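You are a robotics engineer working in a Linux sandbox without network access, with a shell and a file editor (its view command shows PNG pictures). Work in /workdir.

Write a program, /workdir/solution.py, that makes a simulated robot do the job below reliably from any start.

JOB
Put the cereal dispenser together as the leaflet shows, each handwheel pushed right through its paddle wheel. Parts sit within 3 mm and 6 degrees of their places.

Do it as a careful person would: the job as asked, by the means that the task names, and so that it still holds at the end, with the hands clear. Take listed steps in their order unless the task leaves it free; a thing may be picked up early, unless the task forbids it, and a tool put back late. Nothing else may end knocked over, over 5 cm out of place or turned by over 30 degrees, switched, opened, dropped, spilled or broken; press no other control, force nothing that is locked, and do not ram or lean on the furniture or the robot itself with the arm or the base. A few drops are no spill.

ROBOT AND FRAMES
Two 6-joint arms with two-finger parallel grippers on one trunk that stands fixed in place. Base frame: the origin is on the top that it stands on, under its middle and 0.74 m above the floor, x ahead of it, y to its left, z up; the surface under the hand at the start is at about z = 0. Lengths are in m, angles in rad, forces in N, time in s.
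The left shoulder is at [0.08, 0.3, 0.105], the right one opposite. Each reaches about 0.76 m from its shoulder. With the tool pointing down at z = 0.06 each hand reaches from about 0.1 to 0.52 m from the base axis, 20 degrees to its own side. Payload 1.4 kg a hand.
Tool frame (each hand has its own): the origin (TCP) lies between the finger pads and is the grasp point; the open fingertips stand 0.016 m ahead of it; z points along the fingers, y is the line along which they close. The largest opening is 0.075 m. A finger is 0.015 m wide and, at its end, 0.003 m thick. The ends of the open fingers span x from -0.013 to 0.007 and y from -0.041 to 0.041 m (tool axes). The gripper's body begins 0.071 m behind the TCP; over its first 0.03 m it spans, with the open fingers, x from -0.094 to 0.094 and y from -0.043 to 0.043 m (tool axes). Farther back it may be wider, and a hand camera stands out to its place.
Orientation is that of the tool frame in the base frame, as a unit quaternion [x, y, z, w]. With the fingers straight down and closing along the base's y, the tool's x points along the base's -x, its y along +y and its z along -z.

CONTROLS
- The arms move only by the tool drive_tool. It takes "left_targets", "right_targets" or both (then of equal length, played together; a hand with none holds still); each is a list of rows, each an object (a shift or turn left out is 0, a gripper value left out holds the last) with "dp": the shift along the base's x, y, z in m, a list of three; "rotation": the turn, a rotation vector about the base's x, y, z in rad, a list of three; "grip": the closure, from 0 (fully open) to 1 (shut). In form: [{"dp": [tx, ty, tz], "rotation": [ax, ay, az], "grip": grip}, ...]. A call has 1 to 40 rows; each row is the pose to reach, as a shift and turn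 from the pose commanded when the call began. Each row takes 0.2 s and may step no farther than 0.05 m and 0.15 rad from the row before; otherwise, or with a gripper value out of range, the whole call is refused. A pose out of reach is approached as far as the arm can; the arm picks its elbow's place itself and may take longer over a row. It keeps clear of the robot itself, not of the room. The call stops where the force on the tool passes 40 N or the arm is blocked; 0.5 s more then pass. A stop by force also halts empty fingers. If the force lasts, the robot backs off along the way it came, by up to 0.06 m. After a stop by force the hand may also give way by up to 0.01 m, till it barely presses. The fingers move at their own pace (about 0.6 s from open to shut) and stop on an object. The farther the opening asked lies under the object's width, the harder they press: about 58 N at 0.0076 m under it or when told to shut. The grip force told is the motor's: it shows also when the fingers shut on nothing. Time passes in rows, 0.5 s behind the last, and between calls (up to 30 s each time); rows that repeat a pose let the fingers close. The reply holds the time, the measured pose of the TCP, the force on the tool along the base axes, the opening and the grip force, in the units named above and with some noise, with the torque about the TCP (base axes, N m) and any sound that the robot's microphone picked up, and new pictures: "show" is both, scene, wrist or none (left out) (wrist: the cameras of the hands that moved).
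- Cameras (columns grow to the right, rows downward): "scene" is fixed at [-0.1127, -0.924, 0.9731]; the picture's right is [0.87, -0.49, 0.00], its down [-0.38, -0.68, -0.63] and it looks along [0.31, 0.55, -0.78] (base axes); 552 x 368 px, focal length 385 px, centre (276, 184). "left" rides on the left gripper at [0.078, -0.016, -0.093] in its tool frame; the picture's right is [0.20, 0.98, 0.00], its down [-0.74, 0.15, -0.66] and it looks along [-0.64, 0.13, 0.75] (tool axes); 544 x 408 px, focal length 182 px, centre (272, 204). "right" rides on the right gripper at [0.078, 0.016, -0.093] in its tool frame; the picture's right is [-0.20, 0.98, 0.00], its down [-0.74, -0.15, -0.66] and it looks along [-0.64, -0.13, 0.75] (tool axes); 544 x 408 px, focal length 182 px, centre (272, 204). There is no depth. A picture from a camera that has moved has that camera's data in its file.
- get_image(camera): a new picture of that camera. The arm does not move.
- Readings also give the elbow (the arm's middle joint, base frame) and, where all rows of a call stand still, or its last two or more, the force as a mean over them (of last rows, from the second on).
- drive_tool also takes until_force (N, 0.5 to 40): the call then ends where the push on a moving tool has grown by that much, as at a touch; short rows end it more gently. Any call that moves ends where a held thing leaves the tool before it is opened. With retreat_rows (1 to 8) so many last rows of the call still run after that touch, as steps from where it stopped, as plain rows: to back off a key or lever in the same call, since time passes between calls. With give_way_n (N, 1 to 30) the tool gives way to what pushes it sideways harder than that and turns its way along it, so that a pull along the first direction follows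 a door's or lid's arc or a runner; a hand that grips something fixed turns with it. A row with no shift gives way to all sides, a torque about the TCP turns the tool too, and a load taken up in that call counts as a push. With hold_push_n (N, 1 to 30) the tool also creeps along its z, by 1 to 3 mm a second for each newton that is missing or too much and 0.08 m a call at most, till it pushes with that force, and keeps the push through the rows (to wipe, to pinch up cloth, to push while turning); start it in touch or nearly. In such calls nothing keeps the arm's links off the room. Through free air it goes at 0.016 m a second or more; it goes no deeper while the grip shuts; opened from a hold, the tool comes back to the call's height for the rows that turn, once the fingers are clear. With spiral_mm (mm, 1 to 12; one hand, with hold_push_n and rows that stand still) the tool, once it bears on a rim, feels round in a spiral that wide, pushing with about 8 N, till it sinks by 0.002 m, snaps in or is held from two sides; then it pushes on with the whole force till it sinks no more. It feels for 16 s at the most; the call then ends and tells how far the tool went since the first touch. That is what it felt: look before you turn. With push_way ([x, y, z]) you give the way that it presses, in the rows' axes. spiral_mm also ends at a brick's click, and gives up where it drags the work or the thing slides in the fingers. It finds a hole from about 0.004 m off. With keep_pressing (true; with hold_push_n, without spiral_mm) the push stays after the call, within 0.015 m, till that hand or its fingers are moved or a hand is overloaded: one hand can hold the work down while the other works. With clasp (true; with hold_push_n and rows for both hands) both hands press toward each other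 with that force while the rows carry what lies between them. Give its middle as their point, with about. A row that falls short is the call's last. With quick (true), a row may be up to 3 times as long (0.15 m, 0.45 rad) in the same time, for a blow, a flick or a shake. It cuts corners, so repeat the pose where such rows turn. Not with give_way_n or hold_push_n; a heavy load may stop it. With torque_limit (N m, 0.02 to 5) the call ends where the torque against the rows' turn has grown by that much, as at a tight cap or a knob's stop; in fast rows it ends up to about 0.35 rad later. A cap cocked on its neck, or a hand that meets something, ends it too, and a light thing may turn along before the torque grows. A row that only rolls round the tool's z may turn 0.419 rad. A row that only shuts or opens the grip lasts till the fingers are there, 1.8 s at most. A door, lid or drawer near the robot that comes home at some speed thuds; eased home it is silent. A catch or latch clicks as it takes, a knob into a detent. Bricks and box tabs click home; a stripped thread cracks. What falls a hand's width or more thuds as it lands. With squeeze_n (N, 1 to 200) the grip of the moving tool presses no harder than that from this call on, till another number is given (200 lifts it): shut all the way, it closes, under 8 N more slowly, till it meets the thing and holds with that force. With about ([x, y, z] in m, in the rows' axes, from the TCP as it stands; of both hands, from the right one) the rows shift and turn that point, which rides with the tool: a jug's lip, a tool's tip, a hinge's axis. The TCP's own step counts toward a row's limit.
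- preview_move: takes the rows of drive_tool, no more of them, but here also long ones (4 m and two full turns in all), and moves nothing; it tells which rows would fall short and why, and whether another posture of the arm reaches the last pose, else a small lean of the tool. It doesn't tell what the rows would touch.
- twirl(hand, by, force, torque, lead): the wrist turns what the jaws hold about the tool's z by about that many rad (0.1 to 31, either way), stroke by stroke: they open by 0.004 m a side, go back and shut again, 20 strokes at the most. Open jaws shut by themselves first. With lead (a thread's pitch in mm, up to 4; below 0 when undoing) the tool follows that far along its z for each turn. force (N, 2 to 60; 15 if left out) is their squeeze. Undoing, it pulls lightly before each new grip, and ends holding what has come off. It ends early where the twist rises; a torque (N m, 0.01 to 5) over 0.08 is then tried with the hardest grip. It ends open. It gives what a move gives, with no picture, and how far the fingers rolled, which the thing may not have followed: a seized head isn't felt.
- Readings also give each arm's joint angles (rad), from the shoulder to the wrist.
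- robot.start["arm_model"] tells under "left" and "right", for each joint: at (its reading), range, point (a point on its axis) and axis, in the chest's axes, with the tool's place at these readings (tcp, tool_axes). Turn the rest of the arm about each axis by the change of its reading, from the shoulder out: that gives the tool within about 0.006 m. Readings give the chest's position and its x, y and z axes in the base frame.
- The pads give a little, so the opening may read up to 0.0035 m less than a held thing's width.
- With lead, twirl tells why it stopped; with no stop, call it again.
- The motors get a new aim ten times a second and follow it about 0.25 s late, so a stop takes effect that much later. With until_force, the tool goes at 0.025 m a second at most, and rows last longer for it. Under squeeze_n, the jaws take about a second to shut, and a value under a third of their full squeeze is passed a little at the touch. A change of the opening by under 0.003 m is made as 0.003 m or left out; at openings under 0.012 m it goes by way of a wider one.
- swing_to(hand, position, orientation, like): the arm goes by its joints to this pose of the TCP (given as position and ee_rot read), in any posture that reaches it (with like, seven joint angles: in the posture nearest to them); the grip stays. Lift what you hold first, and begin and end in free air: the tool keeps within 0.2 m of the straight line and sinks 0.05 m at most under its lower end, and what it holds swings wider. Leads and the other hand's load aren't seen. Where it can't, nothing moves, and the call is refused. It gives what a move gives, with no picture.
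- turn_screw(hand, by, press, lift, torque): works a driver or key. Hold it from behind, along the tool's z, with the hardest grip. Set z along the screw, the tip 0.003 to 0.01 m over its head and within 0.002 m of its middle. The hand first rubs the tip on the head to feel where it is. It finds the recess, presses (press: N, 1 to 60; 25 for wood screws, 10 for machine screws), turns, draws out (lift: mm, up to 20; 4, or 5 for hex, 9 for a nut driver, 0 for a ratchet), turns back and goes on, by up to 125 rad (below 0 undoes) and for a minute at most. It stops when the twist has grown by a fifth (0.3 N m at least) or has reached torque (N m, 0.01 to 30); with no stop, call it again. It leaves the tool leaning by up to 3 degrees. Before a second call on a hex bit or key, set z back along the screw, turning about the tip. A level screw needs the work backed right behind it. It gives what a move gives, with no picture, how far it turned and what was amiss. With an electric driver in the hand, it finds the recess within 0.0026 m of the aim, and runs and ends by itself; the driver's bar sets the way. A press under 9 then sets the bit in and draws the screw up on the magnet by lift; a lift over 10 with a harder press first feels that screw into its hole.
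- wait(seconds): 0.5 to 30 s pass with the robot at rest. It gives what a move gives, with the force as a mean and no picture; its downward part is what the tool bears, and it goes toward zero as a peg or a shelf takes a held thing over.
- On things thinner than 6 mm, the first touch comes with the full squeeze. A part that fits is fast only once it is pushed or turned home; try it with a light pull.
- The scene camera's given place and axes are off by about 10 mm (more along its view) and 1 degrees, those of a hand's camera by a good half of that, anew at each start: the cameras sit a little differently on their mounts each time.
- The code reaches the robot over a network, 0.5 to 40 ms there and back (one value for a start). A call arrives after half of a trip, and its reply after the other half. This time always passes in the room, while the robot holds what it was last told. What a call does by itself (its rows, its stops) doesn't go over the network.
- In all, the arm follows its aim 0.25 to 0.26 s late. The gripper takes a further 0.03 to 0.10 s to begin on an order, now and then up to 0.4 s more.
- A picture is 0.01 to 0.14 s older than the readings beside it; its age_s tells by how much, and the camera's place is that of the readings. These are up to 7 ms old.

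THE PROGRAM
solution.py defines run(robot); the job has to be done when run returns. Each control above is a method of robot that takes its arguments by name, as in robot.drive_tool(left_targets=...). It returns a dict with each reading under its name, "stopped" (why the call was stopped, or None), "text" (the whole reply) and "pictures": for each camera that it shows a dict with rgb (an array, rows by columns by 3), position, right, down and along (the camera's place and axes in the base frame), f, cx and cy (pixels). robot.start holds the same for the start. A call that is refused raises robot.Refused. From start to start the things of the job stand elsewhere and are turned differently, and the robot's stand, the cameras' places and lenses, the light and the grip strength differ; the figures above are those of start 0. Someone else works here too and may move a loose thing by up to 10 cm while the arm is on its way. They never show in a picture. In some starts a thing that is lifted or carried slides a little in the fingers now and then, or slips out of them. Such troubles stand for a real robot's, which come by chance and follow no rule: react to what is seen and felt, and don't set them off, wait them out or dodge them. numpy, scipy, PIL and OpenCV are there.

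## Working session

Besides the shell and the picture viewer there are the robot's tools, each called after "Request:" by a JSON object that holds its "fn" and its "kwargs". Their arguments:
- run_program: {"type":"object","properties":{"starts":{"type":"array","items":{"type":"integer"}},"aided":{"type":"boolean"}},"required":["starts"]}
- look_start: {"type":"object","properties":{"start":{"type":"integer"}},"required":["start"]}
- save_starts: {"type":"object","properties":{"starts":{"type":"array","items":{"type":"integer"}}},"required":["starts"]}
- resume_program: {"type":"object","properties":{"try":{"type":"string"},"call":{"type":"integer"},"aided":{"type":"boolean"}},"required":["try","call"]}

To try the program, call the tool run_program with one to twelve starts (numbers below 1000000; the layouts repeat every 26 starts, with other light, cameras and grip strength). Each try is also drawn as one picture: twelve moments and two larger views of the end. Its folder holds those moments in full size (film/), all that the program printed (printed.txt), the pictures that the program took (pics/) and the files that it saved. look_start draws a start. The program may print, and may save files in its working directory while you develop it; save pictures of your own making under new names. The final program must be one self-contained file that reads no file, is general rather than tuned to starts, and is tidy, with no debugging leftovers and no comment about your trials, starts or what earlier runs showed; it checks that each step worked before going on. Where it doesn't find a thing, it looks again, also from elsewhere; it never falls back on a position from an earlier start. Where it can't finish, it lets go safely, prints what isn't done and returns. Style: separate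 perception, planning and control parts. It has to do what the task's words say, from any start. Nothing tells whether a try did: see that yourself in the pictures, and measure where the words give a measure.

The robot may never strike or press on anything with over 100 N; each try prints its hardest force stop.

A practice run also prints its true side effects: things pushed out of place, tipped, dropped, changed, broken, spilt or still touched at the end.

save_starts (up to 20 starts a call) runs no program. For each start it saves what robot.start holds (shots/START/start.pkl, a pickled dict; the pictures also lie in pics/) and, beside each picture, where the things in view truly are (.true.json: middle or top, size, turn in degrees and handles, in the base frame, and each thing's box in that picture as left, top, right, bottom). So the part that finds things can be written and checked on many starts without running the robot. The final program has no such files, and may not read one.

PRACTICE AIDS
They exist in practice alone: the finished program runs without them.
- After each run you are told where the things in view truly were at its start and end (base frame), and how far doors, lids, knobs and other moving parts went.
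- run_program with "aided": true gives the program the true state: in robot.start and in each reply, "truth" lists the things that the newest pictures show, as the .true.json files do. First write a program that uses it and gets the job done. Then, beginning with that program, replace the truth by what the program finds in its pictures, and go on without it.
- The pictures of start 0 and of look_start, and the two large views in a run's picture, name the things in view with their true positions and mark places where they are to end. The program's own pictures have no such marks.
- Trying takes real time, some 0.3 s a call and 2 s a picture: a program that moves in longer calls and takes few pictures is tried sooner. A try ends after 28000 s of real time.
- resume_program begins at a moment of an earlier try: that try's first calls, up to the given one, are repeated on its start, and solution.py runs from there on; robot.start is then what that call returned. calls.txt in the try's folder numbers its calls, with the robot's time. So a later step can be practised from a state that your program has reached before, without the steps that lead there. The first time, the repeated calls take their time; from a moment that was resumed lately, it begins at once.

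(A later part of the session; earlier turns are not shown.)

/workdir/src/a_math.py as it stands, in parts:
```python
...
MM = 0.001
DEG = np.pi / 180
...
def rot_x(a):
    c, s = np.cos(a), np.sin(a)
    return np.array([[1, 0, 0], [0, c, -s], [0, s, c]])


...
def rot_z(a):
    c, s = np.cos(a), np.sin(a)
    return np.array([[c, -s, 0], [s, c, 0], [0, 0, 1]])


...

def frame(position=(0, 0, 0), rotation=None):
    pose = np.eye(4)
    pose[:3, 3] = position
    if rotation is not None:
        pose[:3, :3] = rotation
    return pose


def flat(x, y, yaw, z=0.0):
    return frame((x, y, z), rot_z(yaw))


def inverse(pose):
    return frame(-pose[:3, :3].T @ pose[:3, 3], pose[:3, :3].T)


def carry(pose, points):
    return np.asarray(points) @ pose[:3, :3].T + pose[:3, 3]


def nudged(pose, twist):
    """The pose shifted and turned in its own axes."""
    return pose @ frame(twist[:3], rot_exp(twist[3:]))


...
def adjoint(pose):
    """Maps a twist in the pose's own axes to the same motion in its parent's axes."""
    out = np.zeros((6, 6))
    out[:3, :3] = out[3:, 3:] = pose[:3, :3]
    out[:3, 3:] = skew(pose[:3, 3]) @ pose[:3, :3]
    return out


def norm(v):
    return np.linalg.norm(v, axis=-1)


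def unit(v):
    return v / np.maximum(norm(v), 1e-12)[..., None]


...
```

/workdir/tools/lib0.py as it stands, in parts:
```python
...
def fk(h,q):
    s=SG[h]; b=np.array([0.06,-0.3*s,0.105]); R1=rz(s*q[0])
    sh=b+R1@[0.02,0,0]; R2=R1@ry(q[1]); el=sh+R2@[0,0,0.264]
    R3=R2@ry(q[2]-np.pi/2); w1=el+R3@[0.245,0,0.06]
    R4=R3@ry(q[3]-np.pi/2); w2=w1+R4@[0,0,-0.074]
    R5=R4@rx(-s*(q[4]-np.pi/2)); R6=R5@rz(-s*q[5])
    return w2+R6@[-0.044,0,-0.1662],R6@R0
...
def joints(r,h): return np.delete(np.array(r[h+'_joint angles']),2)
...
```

View /workdir/view/a.png

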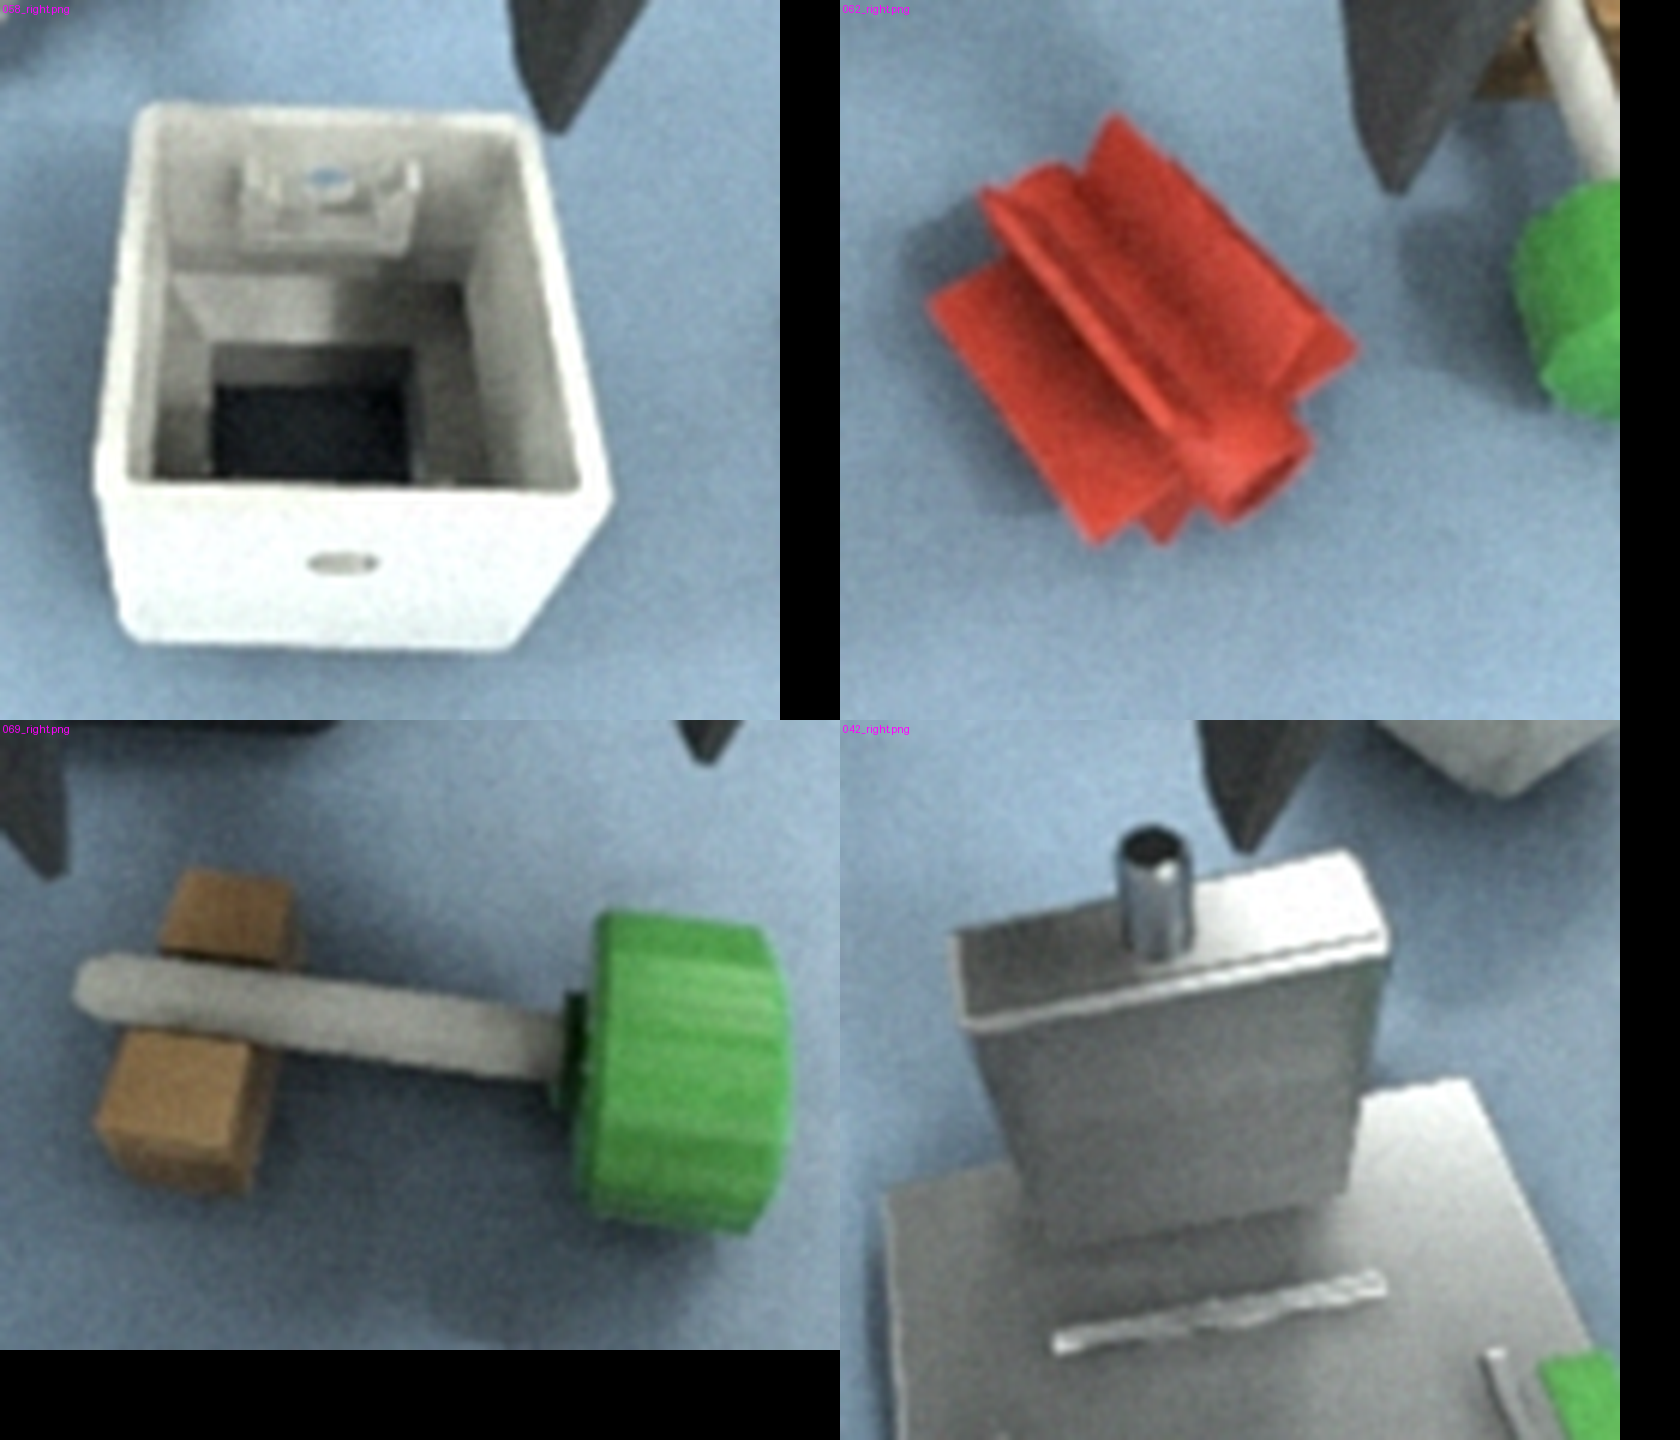

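```bash
cd /workdir; cat > src/b_shape.py <<'E'


# ======================================================================================
# Shapes of the parts (millimetres in the calls, metres in the results)
# ======================================================================================

def square(half_x, half_y, corner=0.0):
    """Outline of a rectangle, counter-clockwise, with rounded corners if asked."""
    points = []
    for k, (sx, sy) in enumerate(((1, 1), (-1, 1), (-1, -1), (1, -1))):
        for a in (np.linspace(0, 90, 3) + 90 * k) * DEG if corner else [0.0]:
            points.append((sx * (half_x - corner) + corner * np.cos(a),
                           sy * (half_y - corner) + corner * np.sin(a)))
    return np.array(points)


def circle(radius, sides=20):
    a = np.arange(sides) * 2 * np.pi / sides
    return radius * 1.006 * np.c_[np.cos(a), np.sin(a)]


def at(x=0.0, y=0.0, z=0.0, rotation=None):
    return frame(np.array([x, y, z]) * MM, rotation)


ALONG_Y = rot_x(-np.pi / 2)


class Shape:
    """Triangles that hide what lies behind them, edges to look for, and boxes to keep clear of."""

    def __init__(self, colour, clear=False):
        self.colour, self.clear = colour, clear
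        self.triangles = np.zeros((0, 3, 3))
        self.edges = np.zeros((0, 4, 3))
        self.outline_only = np.zeros(0, bool)
        self.edge_colours = []
        self.boxes = []

    def add_edge(self, a, b, left, right, outline_only, colour):
        self.edges = np.concatenate([self.edges, [[a, b, left, right]]])
        self.outline_only = np.append(self.outline_only, outline_only)
        self.edge_colours.append(colour or self.colour)

    def loft(self, rings, pose=np.eye(4), caps=(-1, 1), round_sides=False, soft=(), unseen=(),
             solid=True, colour=None):
        """Skins a list of (outline, height).

        A cap is the z direction that the end face looks along, or 0 for none. Soft rings and round
        sides show only where they are the outline; unseen rings are never looked for.
        """
        loops = [carry(pose, np.c_[o, np.full(len(o), z)] * MM) for o, z in rings]
        count = len(loops[0])
        ahead = (np.arange(count) + 1) % count
        bands = [unit(np.cross(hi[ahead] - lo, hi - lo[ahead])) for lo, hi in zip(loops, loops[1:])]
        ends = [np.tile(pose[:3, 2] * cap, (count, 1)) if cap else band
                for cap, band in zip(caps, (bands[0], bands[-1]))]
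        faces = []
        for lo, hi, band in zip(loops, loops[1:], bands):
            for i, j in enumerate(ahead):
                faces += [(lo[i], lo[j], hi[j]), (lo[i], hi[j], hi[i])]
                self.add_edge(lo[j], hi[j], band[i], band[j], round_sides, colour)
        normals = [ends[0]] + bands + [ends[1]]
        for k, loop in enumerate(loops):
            if k not in unseen:
                for i, j in enumerate(ahead):
                    self.add_edge(loop[i], loop[j], normals[k][i], normals[k + 1][i], k in soft, colour)
        for cap, loop in zip(caps, (loops[0], loops[-1])):
            if cap and solid:
                faces += [(loop[0], loop[i], loop[i + 1])[::cap] for i in range(1, count - 1)]
        self.triangles = np.concatenate([self.triangles, faces])

    def block(self, half_x, half_y, low, high, pose=np.eye(4), **options):
        self.loft([(square(half_x, half_y), low), (square(half_x, half_y), high)], pose, **options)

    def plate(self, half_x, half_y, z, pose=np.eye(4), facing=1):
        """A face without edges."""
        p = carry(pose, np.c_[square(half_x, half_y), np.full(4, z)] * MM)
        self.triangles = np.concatenate([self.triangles, [p[[0, 1, 2]][::facing], p[[0, 2, 3]][::facing]]])

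    def mark(self, outline, pose, colour=None):
        """A line drawn on a face that looks along the pose's z."""
        loop = carry(pose, np.c_[outline, np.zeros(len(outline))] * MM)
        for a, b in zip(loop, np.roll(loop, -1, 0)):
            self.add_edge(a, b, pose[:3, 2], pose[:3, 2], False, colour or "any")

    def keep_clear(self, half_x, half_y, low, high, x=0.0, y=0.0):
        self.boxes.append(np.array([[x, y, (low + high) / 2], [half_x, half_y, (high - low) / 2]]) * MM)
E
cat > tools/dims.py <<'E'
# parametric models for measuring
def m_stand(d):
    s=Shape('steel')
    s.block(140,62,0,d['base'])
    for sx in (-1,1):
        s.block(d['px'],d['py'],d['base'],d['ptop'],at(sx*d['pc']),caps=(0,1),unseen=(0,))
        s.loft([(circle(d['pr']),d['ptop']),(circle(d['pr']),130-d['ch']),(circle(d['pr']-d['ch2']),130)],at(sx*d['pinx']),caps=(0,1),round_sides=True,soft=(1,),unseen=(0,))
        s.block(d['rl'],d['rw'],d['base'],d['base']+d['rh'],at(0,sx*d['ry']),caps=(0,1))
        s.block(d['rw'],d['sl'],d['base'],d['base']+d['rh'],at(sx*d['rx']),caps=(0,1))
        s.mark(square(d['lx'],d['lw']),at(sx*d['lc'],-d['ly'],d['base']))
    return s
def m_bridge(d):
    s=Shape('black'); w,c,f,h=d['w'],d['c'],d['f'],d['h']
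    low=[(-140,-w),(-c-f,-w),(-c-f,-36),(-c+f,-36),(-c+f,-w),(c-f,-w),(c-f,-36),(c+f,-36),(c+f,-w),(140,-w)]
    o=np.array(low+[(-x,-y) for x,y in low])
    s.loft([(o,0),(o,12)],solid=False)
    for sx in (-1,1):
        s.loft([(square(h,h),12),(square(h,h),0)],at(sx*c),caps=(1,-1),solid=False)
        s.mark(circle(d['r']),at(sx*d['pinx'],0,12))
        for sy in (-1,1):
            s.plate(f,(36-h)/2,12,at(sx*c,sy*(36+h)/2)); s.plate((f-h)/2,h,12,at(sx*c+sy*(f+h)/2))
        s.plate((140-c-f)/2,w,12,at(sx*(140+c+f)/2))
    s.plate(c-f,w,12)
    return s
def m_chute(d):
    s=Shape('white'); o=square(d['o'],d['o'],d['cr']); i=square(d['i'],d['i'],0.5); sp=square(d['sp'],d['sp'],1); si=square(d['si'],d['si'],0.5)
    s.loft([(sp,0),(sp,d['sh']),(o,d['sh']),(o,d['top']),(i,d['top']),(i,d['f1']),(si,d['f0']),(si,0)],caps=(0,0),round_sides=True,unseen=(1,))
    for sy in (-1,1):
        s.mark(circle(d['hr'],12),at(0,sy*d['o'],d['hz'],rot_x(-sy*np.pi/2)))
    return s
def m_paddle(d):
    s=Shape('red')
    s.loft([(circle(d['hr']),-d['hl']),(circle(d['hr']),d['hl'])],at(rotation=ALONG_Y),round_sides=True)
    for k in range(6):
        s.block((d['R']-d['hr'])/2,d['t'],-d['vl'],d['vl'],at(rotation=ALONG_Y)@at(rotation=rot_z(k*np.pi/3))@at((d['R']+d['hr'])/2))
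    for sy in (-1,1): s.mark(circle(d['br'],12),at(0,sy*d['hl'],0,rot_x(-sy*np.pi/2)))
    return s
def m_wheel(d,colour='green'):
    s=Shape(colour); c=circle
    s.loft([(c(d['R']-d['b']),-42.5),(c(d['R']),-42.5+d['b']),(c(d['R']),d['k']-d['b']),(c(d['R']-d['b']),d['k'])],at(rotation=ALONG_Y),round_sides=True,soft=(0,1,2,3))
    s.loft([(c(d['cr']),d['k']),(c(d['cr']),d['cy'])],at(rotation=ALONG_Y),round_sides=True,soft=(1,),unseen=(0,))
    s.loft([(c(d['r'],12),d['cy']),(c(d['r'],12),d['tip']-d['ch']),(c(d['r2'],12),d['tip'])],at(rotation=ALONG_Y),round_sides=True,soft=(1,2),unseen=(0,),colour='white')
    return s
def m_lid(d,colour='green'):
    s=Shape(colour)
    s.block(d['lip'],d['lip'],0,d['z0'],unseen=(1,))
    s.block(d['o'],d['o'],d['z0'],d['z1'])
    s.loft([(circle(d['r']),d['z1']),(circle(d['r']),d['top'])],caps=(0,1),round_sides=True)
    return s
def m_tray(d):
    s=Shape('black'); o=square(d['x'],d['y'],d['cr']); i=square(d['x']-d['t'],d['y']-d['t'],max(d['cr']-d['t'],.5)); b=square(d['x']-d['b'],d['y']-d['b'],d['cr'])
    s.loft([(b,0),(o,d['bz']),(o,d['top']),(i,d['top']),(i,d['fl'])],round_sides=True,soft=(0,1))
    return s
def m_hopper(d):
    s=Shape('clear',clear=True); q=lambda a:square(a,a)
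    s.loft([(q(d['sp']),0),(q(d['sp']),d['z0']),(q(d['o']),d['z1']),(q(d['o']),d['top']),(q(d['i']),d['top'])],caps=(0,0))
    return s
DIM=dict(
stand=dict(base=12,px=8,py=25,pc=125,ptop=115,pr=4.5,ch=2,ch2=1.5,pinx=125,rl=80,rw=1.5,rh=4,ry=43.5,rx=104,sl=25,lx=25,lw=6,lc=53,ly=55),
bridge=dict(w=22,c=53,f=36,h=24,r=6,pinx=125),
chute=dict(o=29,cr=2.5,i=26,sp=22,si=19,sh=12,top=66,f1=26,f0=12,hr=5,hz=42),
paddle=dict(hr=8,hl=25.5,R=21,t=1.2,vl=20,br=4.5),
wheel=dict(R=17,b=1,k=-23,cr=8,cy=-20,r=4,r2=2,ch=3,tip=42.5),
lid=dict(lip=43,z0=8,z1=12,o=48.5,r=10,top=32),
tray=dict(x=100,y=40,cr=6,t=3,b=2,bz=2,top=20,fl=3),
hopper=dict(sp=25,z0=10,z1=40,o=47.5,i=45,top=130))
MAKE=dict(stand=m_stand,bridge=m_bridge,chute=m_chute,paddle=m_paddle,wheel=m_wheel,lid=m_lid,tray=m_tray,hopper=m_hopper)
E
cat > src/d_fit.py <<'E'


# ======================================================================================
# Perception: pictures and the fitting of shapes to their edges
# ======================================================================================

def ramp(values, low, high):
    return np.clip((values - low) / (high - low), 0, 1).astype(np.float32)


class View:
    """A picture with its lens, and for each of the parts' colours how well every pixel matches it."""

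    def __init__(self, picture):
        self.rgb = np.asarray(picture["rgb"], np.float32)
        self.f, self.centre = picture["f"], np.array([picture["cx"], picture["cy"]]) - 0.5
        self.size = np.array(self.rgb.shape[1::-1])
        axes = np.c_[picture["right"], picture["down"], picture["along"]]
        self.told_pose = frame(picture["position"], Rotation.from_matrix(axes).as_matrix())
        self.image = cv2.GaussianBlur(self.rgb, (0, 0), 0.6)
        self.free = np.ones(self.rgb.shape[:2], np.float32)
        self.colours = self.match_colours()

    def match_colours(self):
        logs = np.log(cv2.GaussianBlur(self.rgb, (0, 0), 0.8) + 8)
        r, g, b = np.moveaxis(logs, 2, 0)
        blue, light = b - r, logs.mean(2)
        top = (blue > 0.15) & (blue < 0.65) & (g > r) & (g < b + 0.03) & (light > 4.0)
        top_blue, top_light = (np.median(blue[top]), np.median(light[top])) if top.sum() > 2000 else (0.35, 4.9)
        vivid = ramp(r - np.minimum(g, b), 0.45, 0.75)
        yellowish = ramp((g - b) / np.maximum(r - b, 0.1), 0.2, 0.4)
        neutral = ramp(blue / top_blue, 0.75, 0.45) * ramp(np.maximum(r, g) - b, 0.4, 0.25)
        return {"red": vivid * (1 - yellowish),
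                "orange": ramp(r - b, 0.7, 1.0) * yellowish,
                "green": ramp(g - np.maximum(r, b), 0.15, 0.35),
                "black": ramp(light - top_light, -0.45, -0.75) * ramp(logs.max(2) - logs.min(2), 0.5, 0.35),
                "white": neutral * ramp(light - top_light, -0.75, -0.35),
                "steel": neutral,
                "top": ramp(blue / top_blue, 0.6, 0.85) * ramp(g - b, 0.1, 0.0)}

    def pixels(self, points):
        return self.f * points[..., :2] / np.maximum(points[..., 2:], 1e-3) + self.centre

    def rays(self, pixels):
        slopes = (np.asarray(pixels, float) - self.centre) / self.f
        return np.concatenate([slopes, np.ones_like(slopes[..., :1])], -1)

    @staticmethod
    def sample(image, pixels):
        pixels = np.atleast_2d(pixels.astype(np.float32).T).T
        grid = pixels if pixels.ndim == 3 else pixels[:, None]
        values = cv2.remap(image, grid[..., 0], grid[..., 1], cv2.INTER_LINEAR, borderMode=cv2.BORDER_REPLICATE)
        return values if pixels.ndim == 3 else values[:, 0]

    def shows(self, pixels):
        inside = np.all((pixels > 2) & (pixels < self.size - 3), axis=1)
        return inside & (self.sample(self.free, pixels) > 0.99) if len(pixels) else inside


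class Screen:
    """Tells which points, in the camera's axes, lie behind a shape."""

    def __init__(self, shape, pose):
        corners = carry(pose, shape.triangles)
        crossed = np.cross(corners[:, [1, 2, 0]], corners[:, [2, 0, 1]])
        volume = np.einsum("ij,ij->i", crossed[:, 0], corners[:, 0])
        facing = volume < -1e-12
        self.weights = (crossed[facing] / volume[facing, None, None]).transpose(1, 2, 0).astype(np.float32)
        self.middle = corners.reshape(-1, 3).mean(0)
        self.radius = norm(corners.reshape(-1, 3) - self.middle).max()

    def hides(self, points, slack=0.7 * MM):
        hidden = np.zeros(len(points), bool)
        near = norm(np.cross(unit(points), self.middle)) < self.radius
        if near.any() and self.weights.size:
            p = points[near]
            a, b, c = (p * (1 - slack / norm(p))[:, None]).astype(np.float32) @ self.weights
            hidden[near] = np.any((a >= 0) & (b >= 0) & (c >= 0) & (a + b + c > 1), axis=1)
        return hidden


class Contour:
    """Points along the edges of a shape that the camera should see, with the edges found near them."""

    def __init__(self, view, shape, pose, screens, own, spacing=3.0):
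        self.view, self.shape, self.pose = view, shape, pose
        a, b = carry(pose, shape.edges[:, 0]), carry(pose, shape.edges[:, 1])
        left, right = (shape.edges[:, k] @ pose[:3, :3].T for k in (2, 3))
        sight = unit(a + b)
        facing = np.stack([np.sum(n * sight, 1) for n in (left, right)])
        outline = facing.prod(0) < 0
        wanted = outline | ((facing.min(0) < 0) & ~shape.outline_only) | shape.clear
        wanted &= np.maximum(a[:, 2], b[:, 2]) > 0.02
        length = np.minimum(norm(view.pixels(a) - view.pixels(b)), 900)
        steps = np.where(wanted & (length > 0.7), np.maximum(np.round(length / spacing), 1), 0).astype(int)
        edge = np.repeat(np.arange(len(a)), steps)
        share = (np.arange(len(edge)) - np.repeat(np.cumsum(steps) - steps, steps) + 0.5) / steps[edge]
        near, far = np.maximum(a[edge, 2], 0.02), np.maximum(b[edge, 2], 0.02)
        share = share * near / (share * near + (1 - share) * far)
        points = a[edge] + share[:, None] * (b - a)[edge]
        self.expected = len(points)
        keep = (points[:, 2] > 0.02) & view.shows(view.pixels(points))
        plane = np.cross(a, b)
        plane *= np.where(np.sum(plane * (left + right), 1) < 0, -1, 1)[:, None]
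        normals = unit(plane[edge, :2])
        step_out = np.c_[normals, np.zeros(len(edge))] * points[:, 2:] / view.f
        for screen in screens + ([] if shape.clear else [own]):
            keep[keep] = ~screen.hides(points[keep])
        for screen in screens:
            keep[keep] = ~screen.hides((points + 2 * step_out)[keep], 3 * MM)
        self.edge, self.share, self.points, self.normals = edge[keep], share[keep], points[keep], normals[keep]
        self.outer = outline[self.edge] & ~own.hides((points + 1.5 * step_out)[keep] * 50)
        self.length = np.minimum(length / np.maximum(steps, 1) / spacing, 1)[self.edge]
        self.pixels = view.pixels(self.points)

    def slopes(self):
        """How far each point moves across its edge, in pixels, for a twist in the camera's axes."""
        depth = self.points[:, 2:]
        along = np.c_[self.normals, -np.sum(self.normals * self.points[:, :2], 1) / depth[:, 0]] * self.view.f / depth
        return np.c_[along, np.cross(self.points, along)]

    def search(self, reach, most=5):
        """Offsets of the picture's edges from each point, and how well each suits the shape."""
        view, count = self.view, len(self.points)
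        offsets = np.arange(-reach - 1.5, reach + 1.6, 0.5)
        grid = self.pixels[:, None] + offsets[:, None] * self.normals[:, None]
        tangent = self.normals[:, None, ::-1] * [1, -1]
        profile = sum(view.sample(view.image, grid + k * tangent) for k in (-1, 0, 1)) / 3
        order = np.arange(count)
        span = 4 if self.shape.clear else 1
        together = (self.edge[:, None] == self.edge) & (np.abs(order[:, None] - order) <= span)
        pooled = together.sum(1)
        profile = ((together / pooled[:, None]).astype(np.float32) @ profile.reshape(count, -1)).reshape(profile.shape)
        change = profile[:, 2:] - profile[:, :-2]
        grey = change.mean(2)
        strength = np.sqrt(grey ** 2 + 2 * np.mean((change - grey[..., None]) ** 2, 2))
        floor = (0.9 + 0.006 * profile[:, 1:-1].mean(2)) * (0.4 + 1.3 / np.sqrt(pooled))[:, None]
        mid, before, after = strength[:, 1:-1], strength[:, :-2], strength[:, 2:]
        ratio = mid / floor[:, 1:-1]
        merit = np.where((mid > before) & (mid >= after), ramp(ratio, 0.6, 1.2) * ratio / (ratio + 1.5), 0)
        place = offsets[2:-2] + 0.25 * (before - after) / np.minimum(before - 2 * mid + after, -1e-6)
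        spots, out = grid[:, 2:-2], 1.6 * self.normals[:, None]
        merit *= view.sample(view.free, spots + out) * view.sample(view.free, spots - out)
        colours = np.array(self.shape.edge_colours)[self.edge]
        for colour in set(colours) & set(view.colours):
            rows = colours == colour
            inner, outer = (view.sample(view.colours[colour], (spots + k * out)[rows]) for k in (-1, 1))
            suits = np.where(self.outer[rows, None], inner * (1 - 0.7 * outer), 0.6 * np.maximum(inner, outer))
            merit[rows] *= 0.35 + 0.65 * suits if colour == "steel" else 0.1 + 0.9 * suits
        best = np.argsort(-merit, 1)[:, :most]
        self.offsets, self.merits = np.take_along_axis(place, best, 1), np.take_along_axis(merit, best, 1)

    def support(self, width=0.9):
        """The share of the contour that has a fitting edge right on it."""
        if not len(self.points):
            return 0.0
        found = np.max(self.merits * np.exp(-0.5 * (self.offsets / width) ** 2), 1)
        return float(found @ self.length / self.length.sum())


class Body:
    """A shape in the camera's axes, and the twists by which the unknowns may move it and the camera."""

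    def __init__(self, shape, pose, own=None, camera=None, fitted=True):
        self.shape, self.pose, self.own, self.camera, self.fitted = shape, pose, own, camera, fitted

    def placed(self, unknowns):
        pose = self.pose if self.own is None else nudged(self.pose, self.own @ unknowns)
        return pose if self.camera is None else inverse(nudged(np.eye(4), self.camera @ unknowns)) @ pose

    def twists(self, unknowns):
        total = np.zeros((6, len(unknowns)))
        if self.own is not None:
            total += adjoint(self.placed(unknowns)) @ self.own
        return total if self.camera is None else total - self.camera


class Fit:
    """The unknowns (standard normal beforehand) that bring the bodies' edges onto the picture's."""

    POINT_ERROR = 1.0

    def __init__(self, view, bodies, count, start=None, wide=True):
        self.view, self.bodies = view, bodies
        self.unknowns = np.zeros(count) if start is None else np.array(start, float)
        self.information = np.eye(count)
        self.score = 0.0
        if wide and self.trace(None, 4.0):
            self.explore()
        for reach, widths in ((4, (1.5, 1.0)), (3, (0.8, 0.6, 0.6))):
            if self.trace(reach, 3.0):
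                self.unknowns = self.climb(self.unknowns[None], widths)[0][0]
        if self.trace(3, 3.0):
            self.score = self.climb(self.unknowns[None], (0.6,))[1][0]

    def trace(self, reach, spacing):
        poses = [body.placed(self.unknowns) for body in self.bodies]
        screens = [Screen(body.shape, pose) for body, pose in zip(self.bodies, poses)]
        self.contours, rows = [], []
        for k, body in enumerate(self.bodies):
            others = [s for j, s in enumerate(screens) if j != k and not self.bodies[j].shape.clear]
            contour = Contour(self.view, body.shape, poses[k], others, screens[k], spacing) if body.fitted else None
            self.contours.append(contour)
            if contour and len(contour.points):
                slopes = contour.slopes() @ body.twists(self.unknowns)
                contour.search(reach or int(np.clip(2.5 * np.percentile(norm(slopes), 80), 4, 30)))
                rows.append((slopes, contour.offsets + (slopes @ self.unknowns)[:, None], contour.merits, contour.length))
        if rows:
            self.slopes, self.offsets, self.merits, self.lengths = (np.concatenate(c) for c in zip(*rows))
        return bool(rows)

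    def weigh(self, tries, width, rows=slice(None)):
        misses = self.offsets[rows] - (tries @ self.slopes[rows].T)[..., None]
        return self.merits[rows] * np.exp(-0.5 * (misses / width) ** 2)

    def climb(self, tries, widths):
        for width in widths:
            weights = self.weigh(tries, width)
            chosen = weights.argmax(2)
            weight = weights.max(2) * self.lengths / max(width, self.POINT_ERROR) ** 2
            targets = self.offsets[np.arange(len(self.offsets)), chosen]
            weighted = self.slopes.T * weight[:, None]
            information = weighted @ self.slopes + np.eye(tries.shape[1])
            tries = np.linalg.solve(information, weighted @ targets[..., None])[..., 0]
        self.information = information[0]
        return tries, self.weigh(tries, widths[-1]).max(2) @ self.lengths - 0.5 * np.sum(tries ** 2, 1)

    def explore(self, draws=1200, kept=24):
        spread = np.percentile(norm(self.slopes), 80)
        tries = self.unknowns + np.random.default_rng(0).normal(size=(draws, len(self.unknowns)))
        tries[0] = self.unknowns
        width = float(np.clip(spread / 3, 1.2, 4))
        rows = slice(None, None, max(1, len(self.slopes) // 150))
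        scores = self.weigh(tries, width, rows).max(2) @ self.lengths[rows]
        scores[0] = np.inf
        tries, scores = self.climb(tries[np.argsort(-scores)[:kept]], np.geomspace(width, 0.8, 7))
        self.unknowns = tries[np.argmax(scores)]
E
cat > tools/meas.py <<'E'
import sys,pickle,time,json
for f in ['src/a_math.py','src/b_shape.py','src/d_fit.py','tools/dims.py']: exec(compile(open('/workdir/'+f).read(),f,'exec'))
np.set_printoptions(precision=3,suppress=True,linewidth=200)
KIND={'dispenser stand':'stand','crumb tray':'tray','dispenser bridge':'bridge','dispenser chute':'chute','paddle wheel':'paddle','cereal hopper':'hopper','orange handwheel':'wheel','green handwheel':'wheel','orange hopper lid':'lid','green hopper lid':'lid'}
def mk(kind,name,d=None):
    d=d or DIM[kind]
    return MAKE[kind](d,name.split()[0]) if kind in('wheel','lid') else MAKE[kind](d)
def tpose(t):
    k=KIND[t['name']]; c=t['centre']
    return flat(c[0],c[1],t['yaw']*DEG,{'paddle':0.0188,'wheel':0.017}.get(k,0))
def fmask(view,h):
    m=np.ones((408,544),np.uint8)
    P={'right':[[(215,0),(320,0),(420,85),(400,125),(330,232),(312,232),(300,125),(195,105),(222,245),(205,250),(85,140),(130,60),(170,0)]],
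       'left':[[(215,0),(355,0),(415,70),(450,135),(332,248),(315,245),(338,100),(238,120),(230,215),(208,230),(100,85),(150,30)]]}[h]
    for p in P: cv2.fillPoly(m,[np.array([(543-x,407-y) for x,y in p],np.int32)],0)
    cv2.rectangle(m,(120,320),(420,408),0,-1)
    view.free=m.astype(np.float32)
def draw(view,contours,sc=4,box=None,rot=True,pad=12):
    cs=[c for c in contours if c is not None and len(c.points)]
    if box is None:
        P=np.concatenate([c.pixels for c in cs]); lo=np.maximum(P.min(0)-pad,0).astype(int); hi=np.minimum(P.max(0)+pad,view.size).astype(int)
    else: lo,hi=np.array(box[:2]),np.array(box[2:])
    if sc>20: sc=sc/max(hi-lo)
    im=cv2.resize(view.rgb[lo[1]:hi[1],lo[0]:hi[0]].astype(np.uint8),None,fx=sc,fy=sc,interpolation=cv2.INTER_CUBIC)
    for c in cs:
        good=np.max(c.merits*np.exp(-.5*(c.offsets/.9)**2),1) if hasattr(c,'merits') else np.ones(len(c.points))
        for p,n,g in zip(c.pixels,c.normals,good):
            q=(p-lo+.5)*sc-.5; t=np.array([n[1],-n[0]])*sc*.6
            cv2.line(im,tuple(((q-t)*16).astype(int)),tuple(((q+t)*16).astype(int)),(255,255,0) if g>.15 else (255,0,255),1,cv2.LINE_AA,4)
    return np.ascontiguousarray(im[::-1,::-1]) if rot else im
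def sheet(ims,cols,out):
    H=max(i.shape[0] for i in ims);W=max(i.shape[1] for i in ims)
    S=np.zeros((H*((len(ims)+cols-1)//cols),W*cols,3),np.uint8)
    for n,i in enumerate(ims): S[H*(n//cols):H*(n//cols)+i.shape[0],W*(n%cols):W*(n%cols)+i.shape[1]]=i
    cv2.imwrite(out,S[...,::-1])
def shots(path):
    L=pickle.load(open(path,'rb')); out=[]; last=None
    for i,(tag,r) in enumerate(L):
        if 'right_position' in r: last=r
        for h,p in r.get('pictures',{}).items():
            if h!='scene' and tag!='leaf': out.append(dict(i=i,tag=tag,h=h,pic=p,truth=r['truth'],r=last,qc=r.get('qc')))
    return out
def camfit(s,kinds=None,start=None,maxd=0.45):
    v=View(s['pic']); fmask(v,s['h']); C=v.told_pose
    Lc=np.diag([.006,.006,.006,2.2*DEG,2.2*DEG,2.2*DEG]); bodies=[];names=[]
    for t in s['truth']:
        if t['name'] in KIND:
            k=KIND[t['name']]; T=inverse(C)@tpose(t)
            bodies.append(Body(SH[t['name']],T,None,Lc,fitted=(kinds is None or k in kinds) and norm(T[:3,3])<maxd)); names.append(t['name'])
    f=Fit(v,bodies,6,start); f.names=names; f.cam=nudged(C,Lc@f.unknowns); f.err=Lc@f.unknowns
    return f
SH={n:mk(k,n) for n,k in KIND.items()}
E
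cat > /tmp/t.py <<'E'
exec(open('/workdir/tools/meas.py').read())
S=shots('runs/005_start0/log.pkl'); ims=[]
for n,s in enumerate(S):
    t=time.time(); f=camfit(s)
    print(n,s['h'],(f.err[:3]*1000).round(1),(f.err[3:]/DEG).round(1),round(f.score),[(a[-5:],round(c.support(),2)) for a,c in zip(f.names,f.contours) if c and len(c.points)>20],round(time.time()-t,2))
    if n in (4,5,9,12,13,19,21,24,27): ims.append(draw(f.view,f.contours,1,(0,0,544,408)))
sheet(ims,3,'view/a.png')
E
python3 /tmp/t.py
```

```text
0 right [ 1.6 -1.3 -1. ] [-2.1 -1.2  1.9] 479 [('stand', 0.6), ('opper', 0.2), ('opper', 0.41), ('r lid', 0.38)] 0.23
1 left [-1.8 -9.4 -0.9] [-3.4  0.9 -0.6] 98 [('ridge', 0.36), ('r lid', 0.26)] 0.14
2 left [-6.4 -3.2  0.4] [-2.1  0.2  0.8] 178 [('ridge', 0.23), ('opper', 0.46), ('r lid', 0.46)] 0.14
3 left [-3.9 -3.3 -0.3] [-2.3  1.8  0.7] 273 [('ridge', 0.24), ('wheel', 0.71), ('opper', 0.62), ('r lid', 0.41)] 0.16
4 left [-3.3 -0.8  5.8] [-2.6  0.5  0.6] 289 [('ridge', 0.33), ('wheel', 0.38), ('opper', 0.55), ('r lid', 0.29)] 0.16
5 left [9.8 1.9 5.1] [-1.6 -2.5  1.8] 200 [('ridge', 0.29), ('r lid', 0.4)] 0.14
6 left [3.  2.6 2.6] [-1.3 -0.5 -0.6] 197 [('ridge', 0.3), ('wheel', 0.45), ('r lid', 0.43)] 0.16
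7 left [-1.9 -1.1  4.9] [-2.3 -1.6 -1.1] 200 [('ridge', 0.32)] 0.12
8 right [ 0.8 -5.3  0.7] [1.1 0.4 2.7] 288 [('stand', 0.32), ('opper', 0.24), ('opper', 0.08), ('r lid', 0.05)] 0.2
9 right [-1.8 -4.6 -3.6] [-1.6 -1.2  1.5] 373 [('stand', 0.38), ('opper', 0.37), ('opper', 0.28), ('r lid', 0.44)] 0.19
10 right [-0.5  0.3  2.1] [-4.2 -1.2  1.9] 417 [('stand', 0.26), ('opper', 0.41), ('r lid', 0.33), ('opper', 0.44)] 0.2
11 right [-1.2 -0.6  0.4] [-1.5 -1.3  1.9] 266 [('stand', 0.43), ('wheel', 0.37), ('wheel', 0.45), ('opper', 0.39), ('r lid', 0.49)] 0.17
12 right [-7.4  3.   4.2] [-1.2  1.4  0.2] 370 [('stand', 0.43), ('chute', 0.46), ('wheel', 0.22), ('opper', 0.37), ('r lid', 0.59)] 0.21
13 right [ 9.4 -1.2  2.9] [-1.4 -3.5  3.4] 460 [('stand', 0.46), ('chute', 0.42), ('wheel', 0.34), ('opper', 0.41), ('opper', 0.28)] 0.24
14 right [-9.7  2.6  5.1] [-1.6  1.5 -0.1] 325 [('stand', 0.49), ('chute', 0.43), ('opper', 0.34)] 0.15
15 right [4.9 3.  4. ] [-0.1 -2.5  4.6] 267 [(' tray', 0.5), ('chute', 0.46), ('wheel', 0.42), ('wheel', 0.38), ('r lid', 0.28)] 0.15
16 right [-0.4  2.4  3.6] [ 0.8 -1.1  2.2] 299 [(' tray', 0.5), ('chute', 0.47), ('wheel', 0.44), ('wheel', 0.42), ('opper', 0.5), ('r lid', 0.31)] 0.15
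17 right [ 4.  -1.7  4.5] [-1.6 -3.5  3.5] 463 [('stand', 0.35), (' tray', 0.52), ('chute', 0.44), ('wheel', 0.49), ('wheel', 0.53), ('opper', 0.15), ('r lid', 0.3)] 0.19
18 right [1.6 5.2 4.4] [ 0.8 -0.1 -0.7] 307 [('stand', 0.2), ('chute', 0.48), ('wheel', 0.42), ('wheel', 0.51)] 0.14
19 right [ 7.5 -4.8  1.2] [-1.7 -4.2  3.4] 400 [('stand', 0.27), (' tray', 0.33), ('chute', 0.01), ('chute', 0.46), ('wheel', 0.42), ('wheel', 0.48), ('opper', 0.4), ('r lid', 0.43)] 0.18
20 right [-7.7  0.8  6.6] [-0.4  1.4  0.7] 225 [(' tray', 0.48), ('chute', 0.86), ('wheel', 0.42), ('wheel', 0.43), ('r lid', 0.41)] 0.14
21 right [ 6.9 -4.1  1.3] [-1.5 -3.4  4.5] 344 [('stand', 0.08), (' tray', 0.36), ('chute', 0.36), ('wheel', 0.43), ('wheel', 0.55), ('opper', 0.51), ('r lid', 0.49)] 0.23
22 right [-1.3  3.8  5.6] [ 1.   0.3 -1.2] 297 [(' tray', 0.35), ('chute', 0.48), ('wheel', 0.37), ('wheel', 0.54)] 0.14
23 right [3.3 0.6 0.4] [ 1.1 -3.8  4.8] 330 [(' tray', 0.46), ('chute', 0.5), ('wheel', 0.35), ('wheel', 0.46), ('r lid', 0.37)] 0.16
24 right [-4.8 -0.  11.9] [-1.4 -0.1  3.1] 258 [(' tray', 0.33), ('wheel', 0.3), ('wheel', 0.65), ('r lid', 0.49)] 0.13
25 right [ 5.3 -1.8  4.6] [-0.3 -2.7  4.3] 252 [(' tray', 0.36), ('wheel', 0.45), ('wheel', 0.19), ('opper', 0.28), ('r lid', 0.34)] 0.15
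26 right [-2.   2.5  4.7] [ 0.8  0.3 -1.6] 232 [(' tray', 0.26), ('chute', 0.43), ('wheel', 0.46), ('wheel', 0.62)] 0.13
27 right [ 5.   1.3 -1.6] [-0.6 -2.4  4.7] 182 [(' tray', 0.35), ('r lid', 0.52)] 0.13
28 right [-4.2  0.8  0.1] [ 0.6 -1.1  3.1] 208 [(' tray', 0.3), ('r lid', 0.56)] 0.12
29 right [-8.5  3.9  5.4] [-2.8 -1.2  3.4] 151 [(' tray', 0.36), ('r lid', 0.6)] 0.12
30 right [1.  1.5 1.6] [-1.6 -0.5  1.7] 320 [(' tray', 0.34), ('opper', 0.34), ('r lid', 0.36)] 0.18
31 right [-0.5  0.7 -3.9] [-0.2 -1.2  1.7] 324 [(' tray', 0.32), ('opper', 0.44), ('r lid', 0.32)] 0.16
32 right [-6.4  5.2  4.2] [-0.5  1.2 -0.2] 358 [('stand', 0.22), ('chute', 0.36), ('wheel', 0.33), ('wheel', 0.4), ('opper', 0.43), ('r lid', 0.43)] 0.17
33 right [ 4.2 -0.2 -5.3] [-0.9 -3.9  4.1] 248 [('opper', 0.38), ('r lid', 0.49)] 0.14
```

View /workdir/view/a.png

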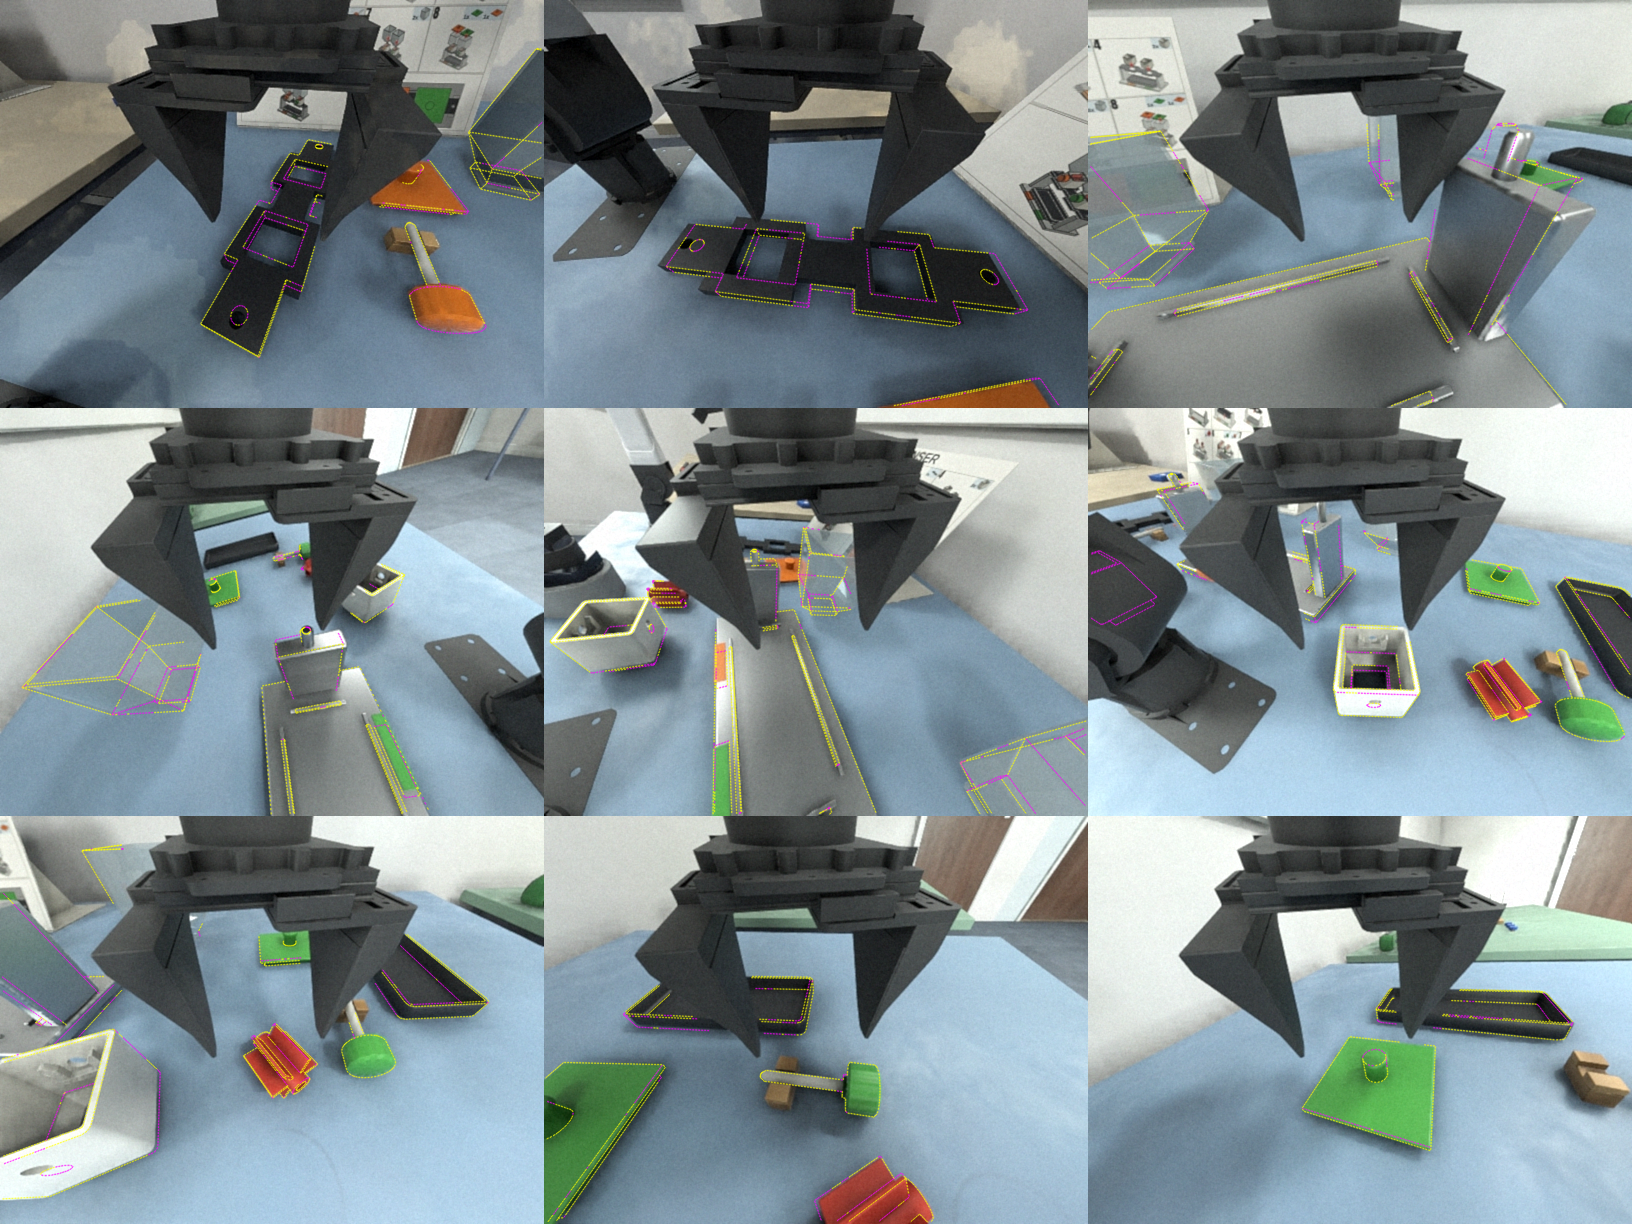

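```bash
cd /workdir; python3 - <<'E'
import sys; sys.path.insert(0,'/workdir/tools')
from lib0 import *
L=pickle.load(open('runs/006_start5/log.pkl','rb'))
def jac(h,q):
    p,R=fk(h,q);J=np.zeros((6,6))
    for j in range(6):
        d=np.zeros(6);d[j]=1e-6;p2,R2=fk(h,q+d);J[:3,j]=(p2-p)/1e-6;J[3:,j]=Rot.from_matrix(R2@R.T).as_rotvec()/1e-6
    return J
X=[];Y=[]
for t,r in L:
    if 'qc' in r:
        q=joints(r,'right'); w=np.r_[r['right_contact_force'],r['right_torque']]
        X.append(np.degrees(r['qc']-q)); Y.append(-jac('right',q).T@w)
X=np.array(X);Y=np.array(Y)
for j in range(6):
    A=np.c_[X[:,j],np.ones(len(X))];c=np.linalg.lstsq(A,Y[:,j],rcond=None)[0]
    print(j,'kp Nm/rad',round(c[0]*57.3,1),'off',round(c[1],3),'resid deg',round(np.std(Y[:,j]-A@c)/c[0],3))
print(L[5][1]['text'])
E
```

```text
0 kp Nm/rad 22.0 off 0.018 resid deg 0.412
1 kp Nm/rad 5.8 off 0.199 resid deg 3.002
2 kp Nm/rad 69.7 off -0.083 resid deg 0.374
3 kp Nm/rad 5.3 off 0.133 resid deg 4.709
4 kp Nm/rad 5.2 off -0.019 resid deg 1.365
5 kp Nm/rad 4.7 off -0.008 resid deg 0.607
t: 5.3
left_position: [0.4002, 0.2922, 0.1283]
left_ee_rot: [-0.004, 1.0, -0.009, 0.001]
left_contact_force: [0.4, 0.1, -0.1]
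left_torque: [-0.02, -0.01, 0.03]
left_finger_gap: 0.075
left_grip_force: 0.1
left_joint angles: [0.012, 0.44, 0.0, 1.272, 1.426, 1.553, 0.019]
left_elbow: [0.192, 0.2978, 0.3439]
right_position: [0.298, -0.2938, 0.1764]
right_ee_rot: [-0.003, 0.993, 0.007, 0.122]
right_contact_force: [3.0, -1.3, 2.9]
right_torque: [0.08, 0.07, -0.02]
right_finger_gap: 0.075
right_grip_force: 0.0
right_joint angles: [0.016, -0.166, 0.0, 1.758, 1.304, 1.559, 0.012]
right_elbow: [0.0368, -0.2999, 0.3649]
right joints allow a turn about the tool's z of: [2.094, -2.094]
chest position: [-0.0, 0.0001, 0.1047]
chest axes: [[1.0, 0.0, 0.0], [0.0, 1.0, 0.0], [0.0, 0.0, 1.0]]
```

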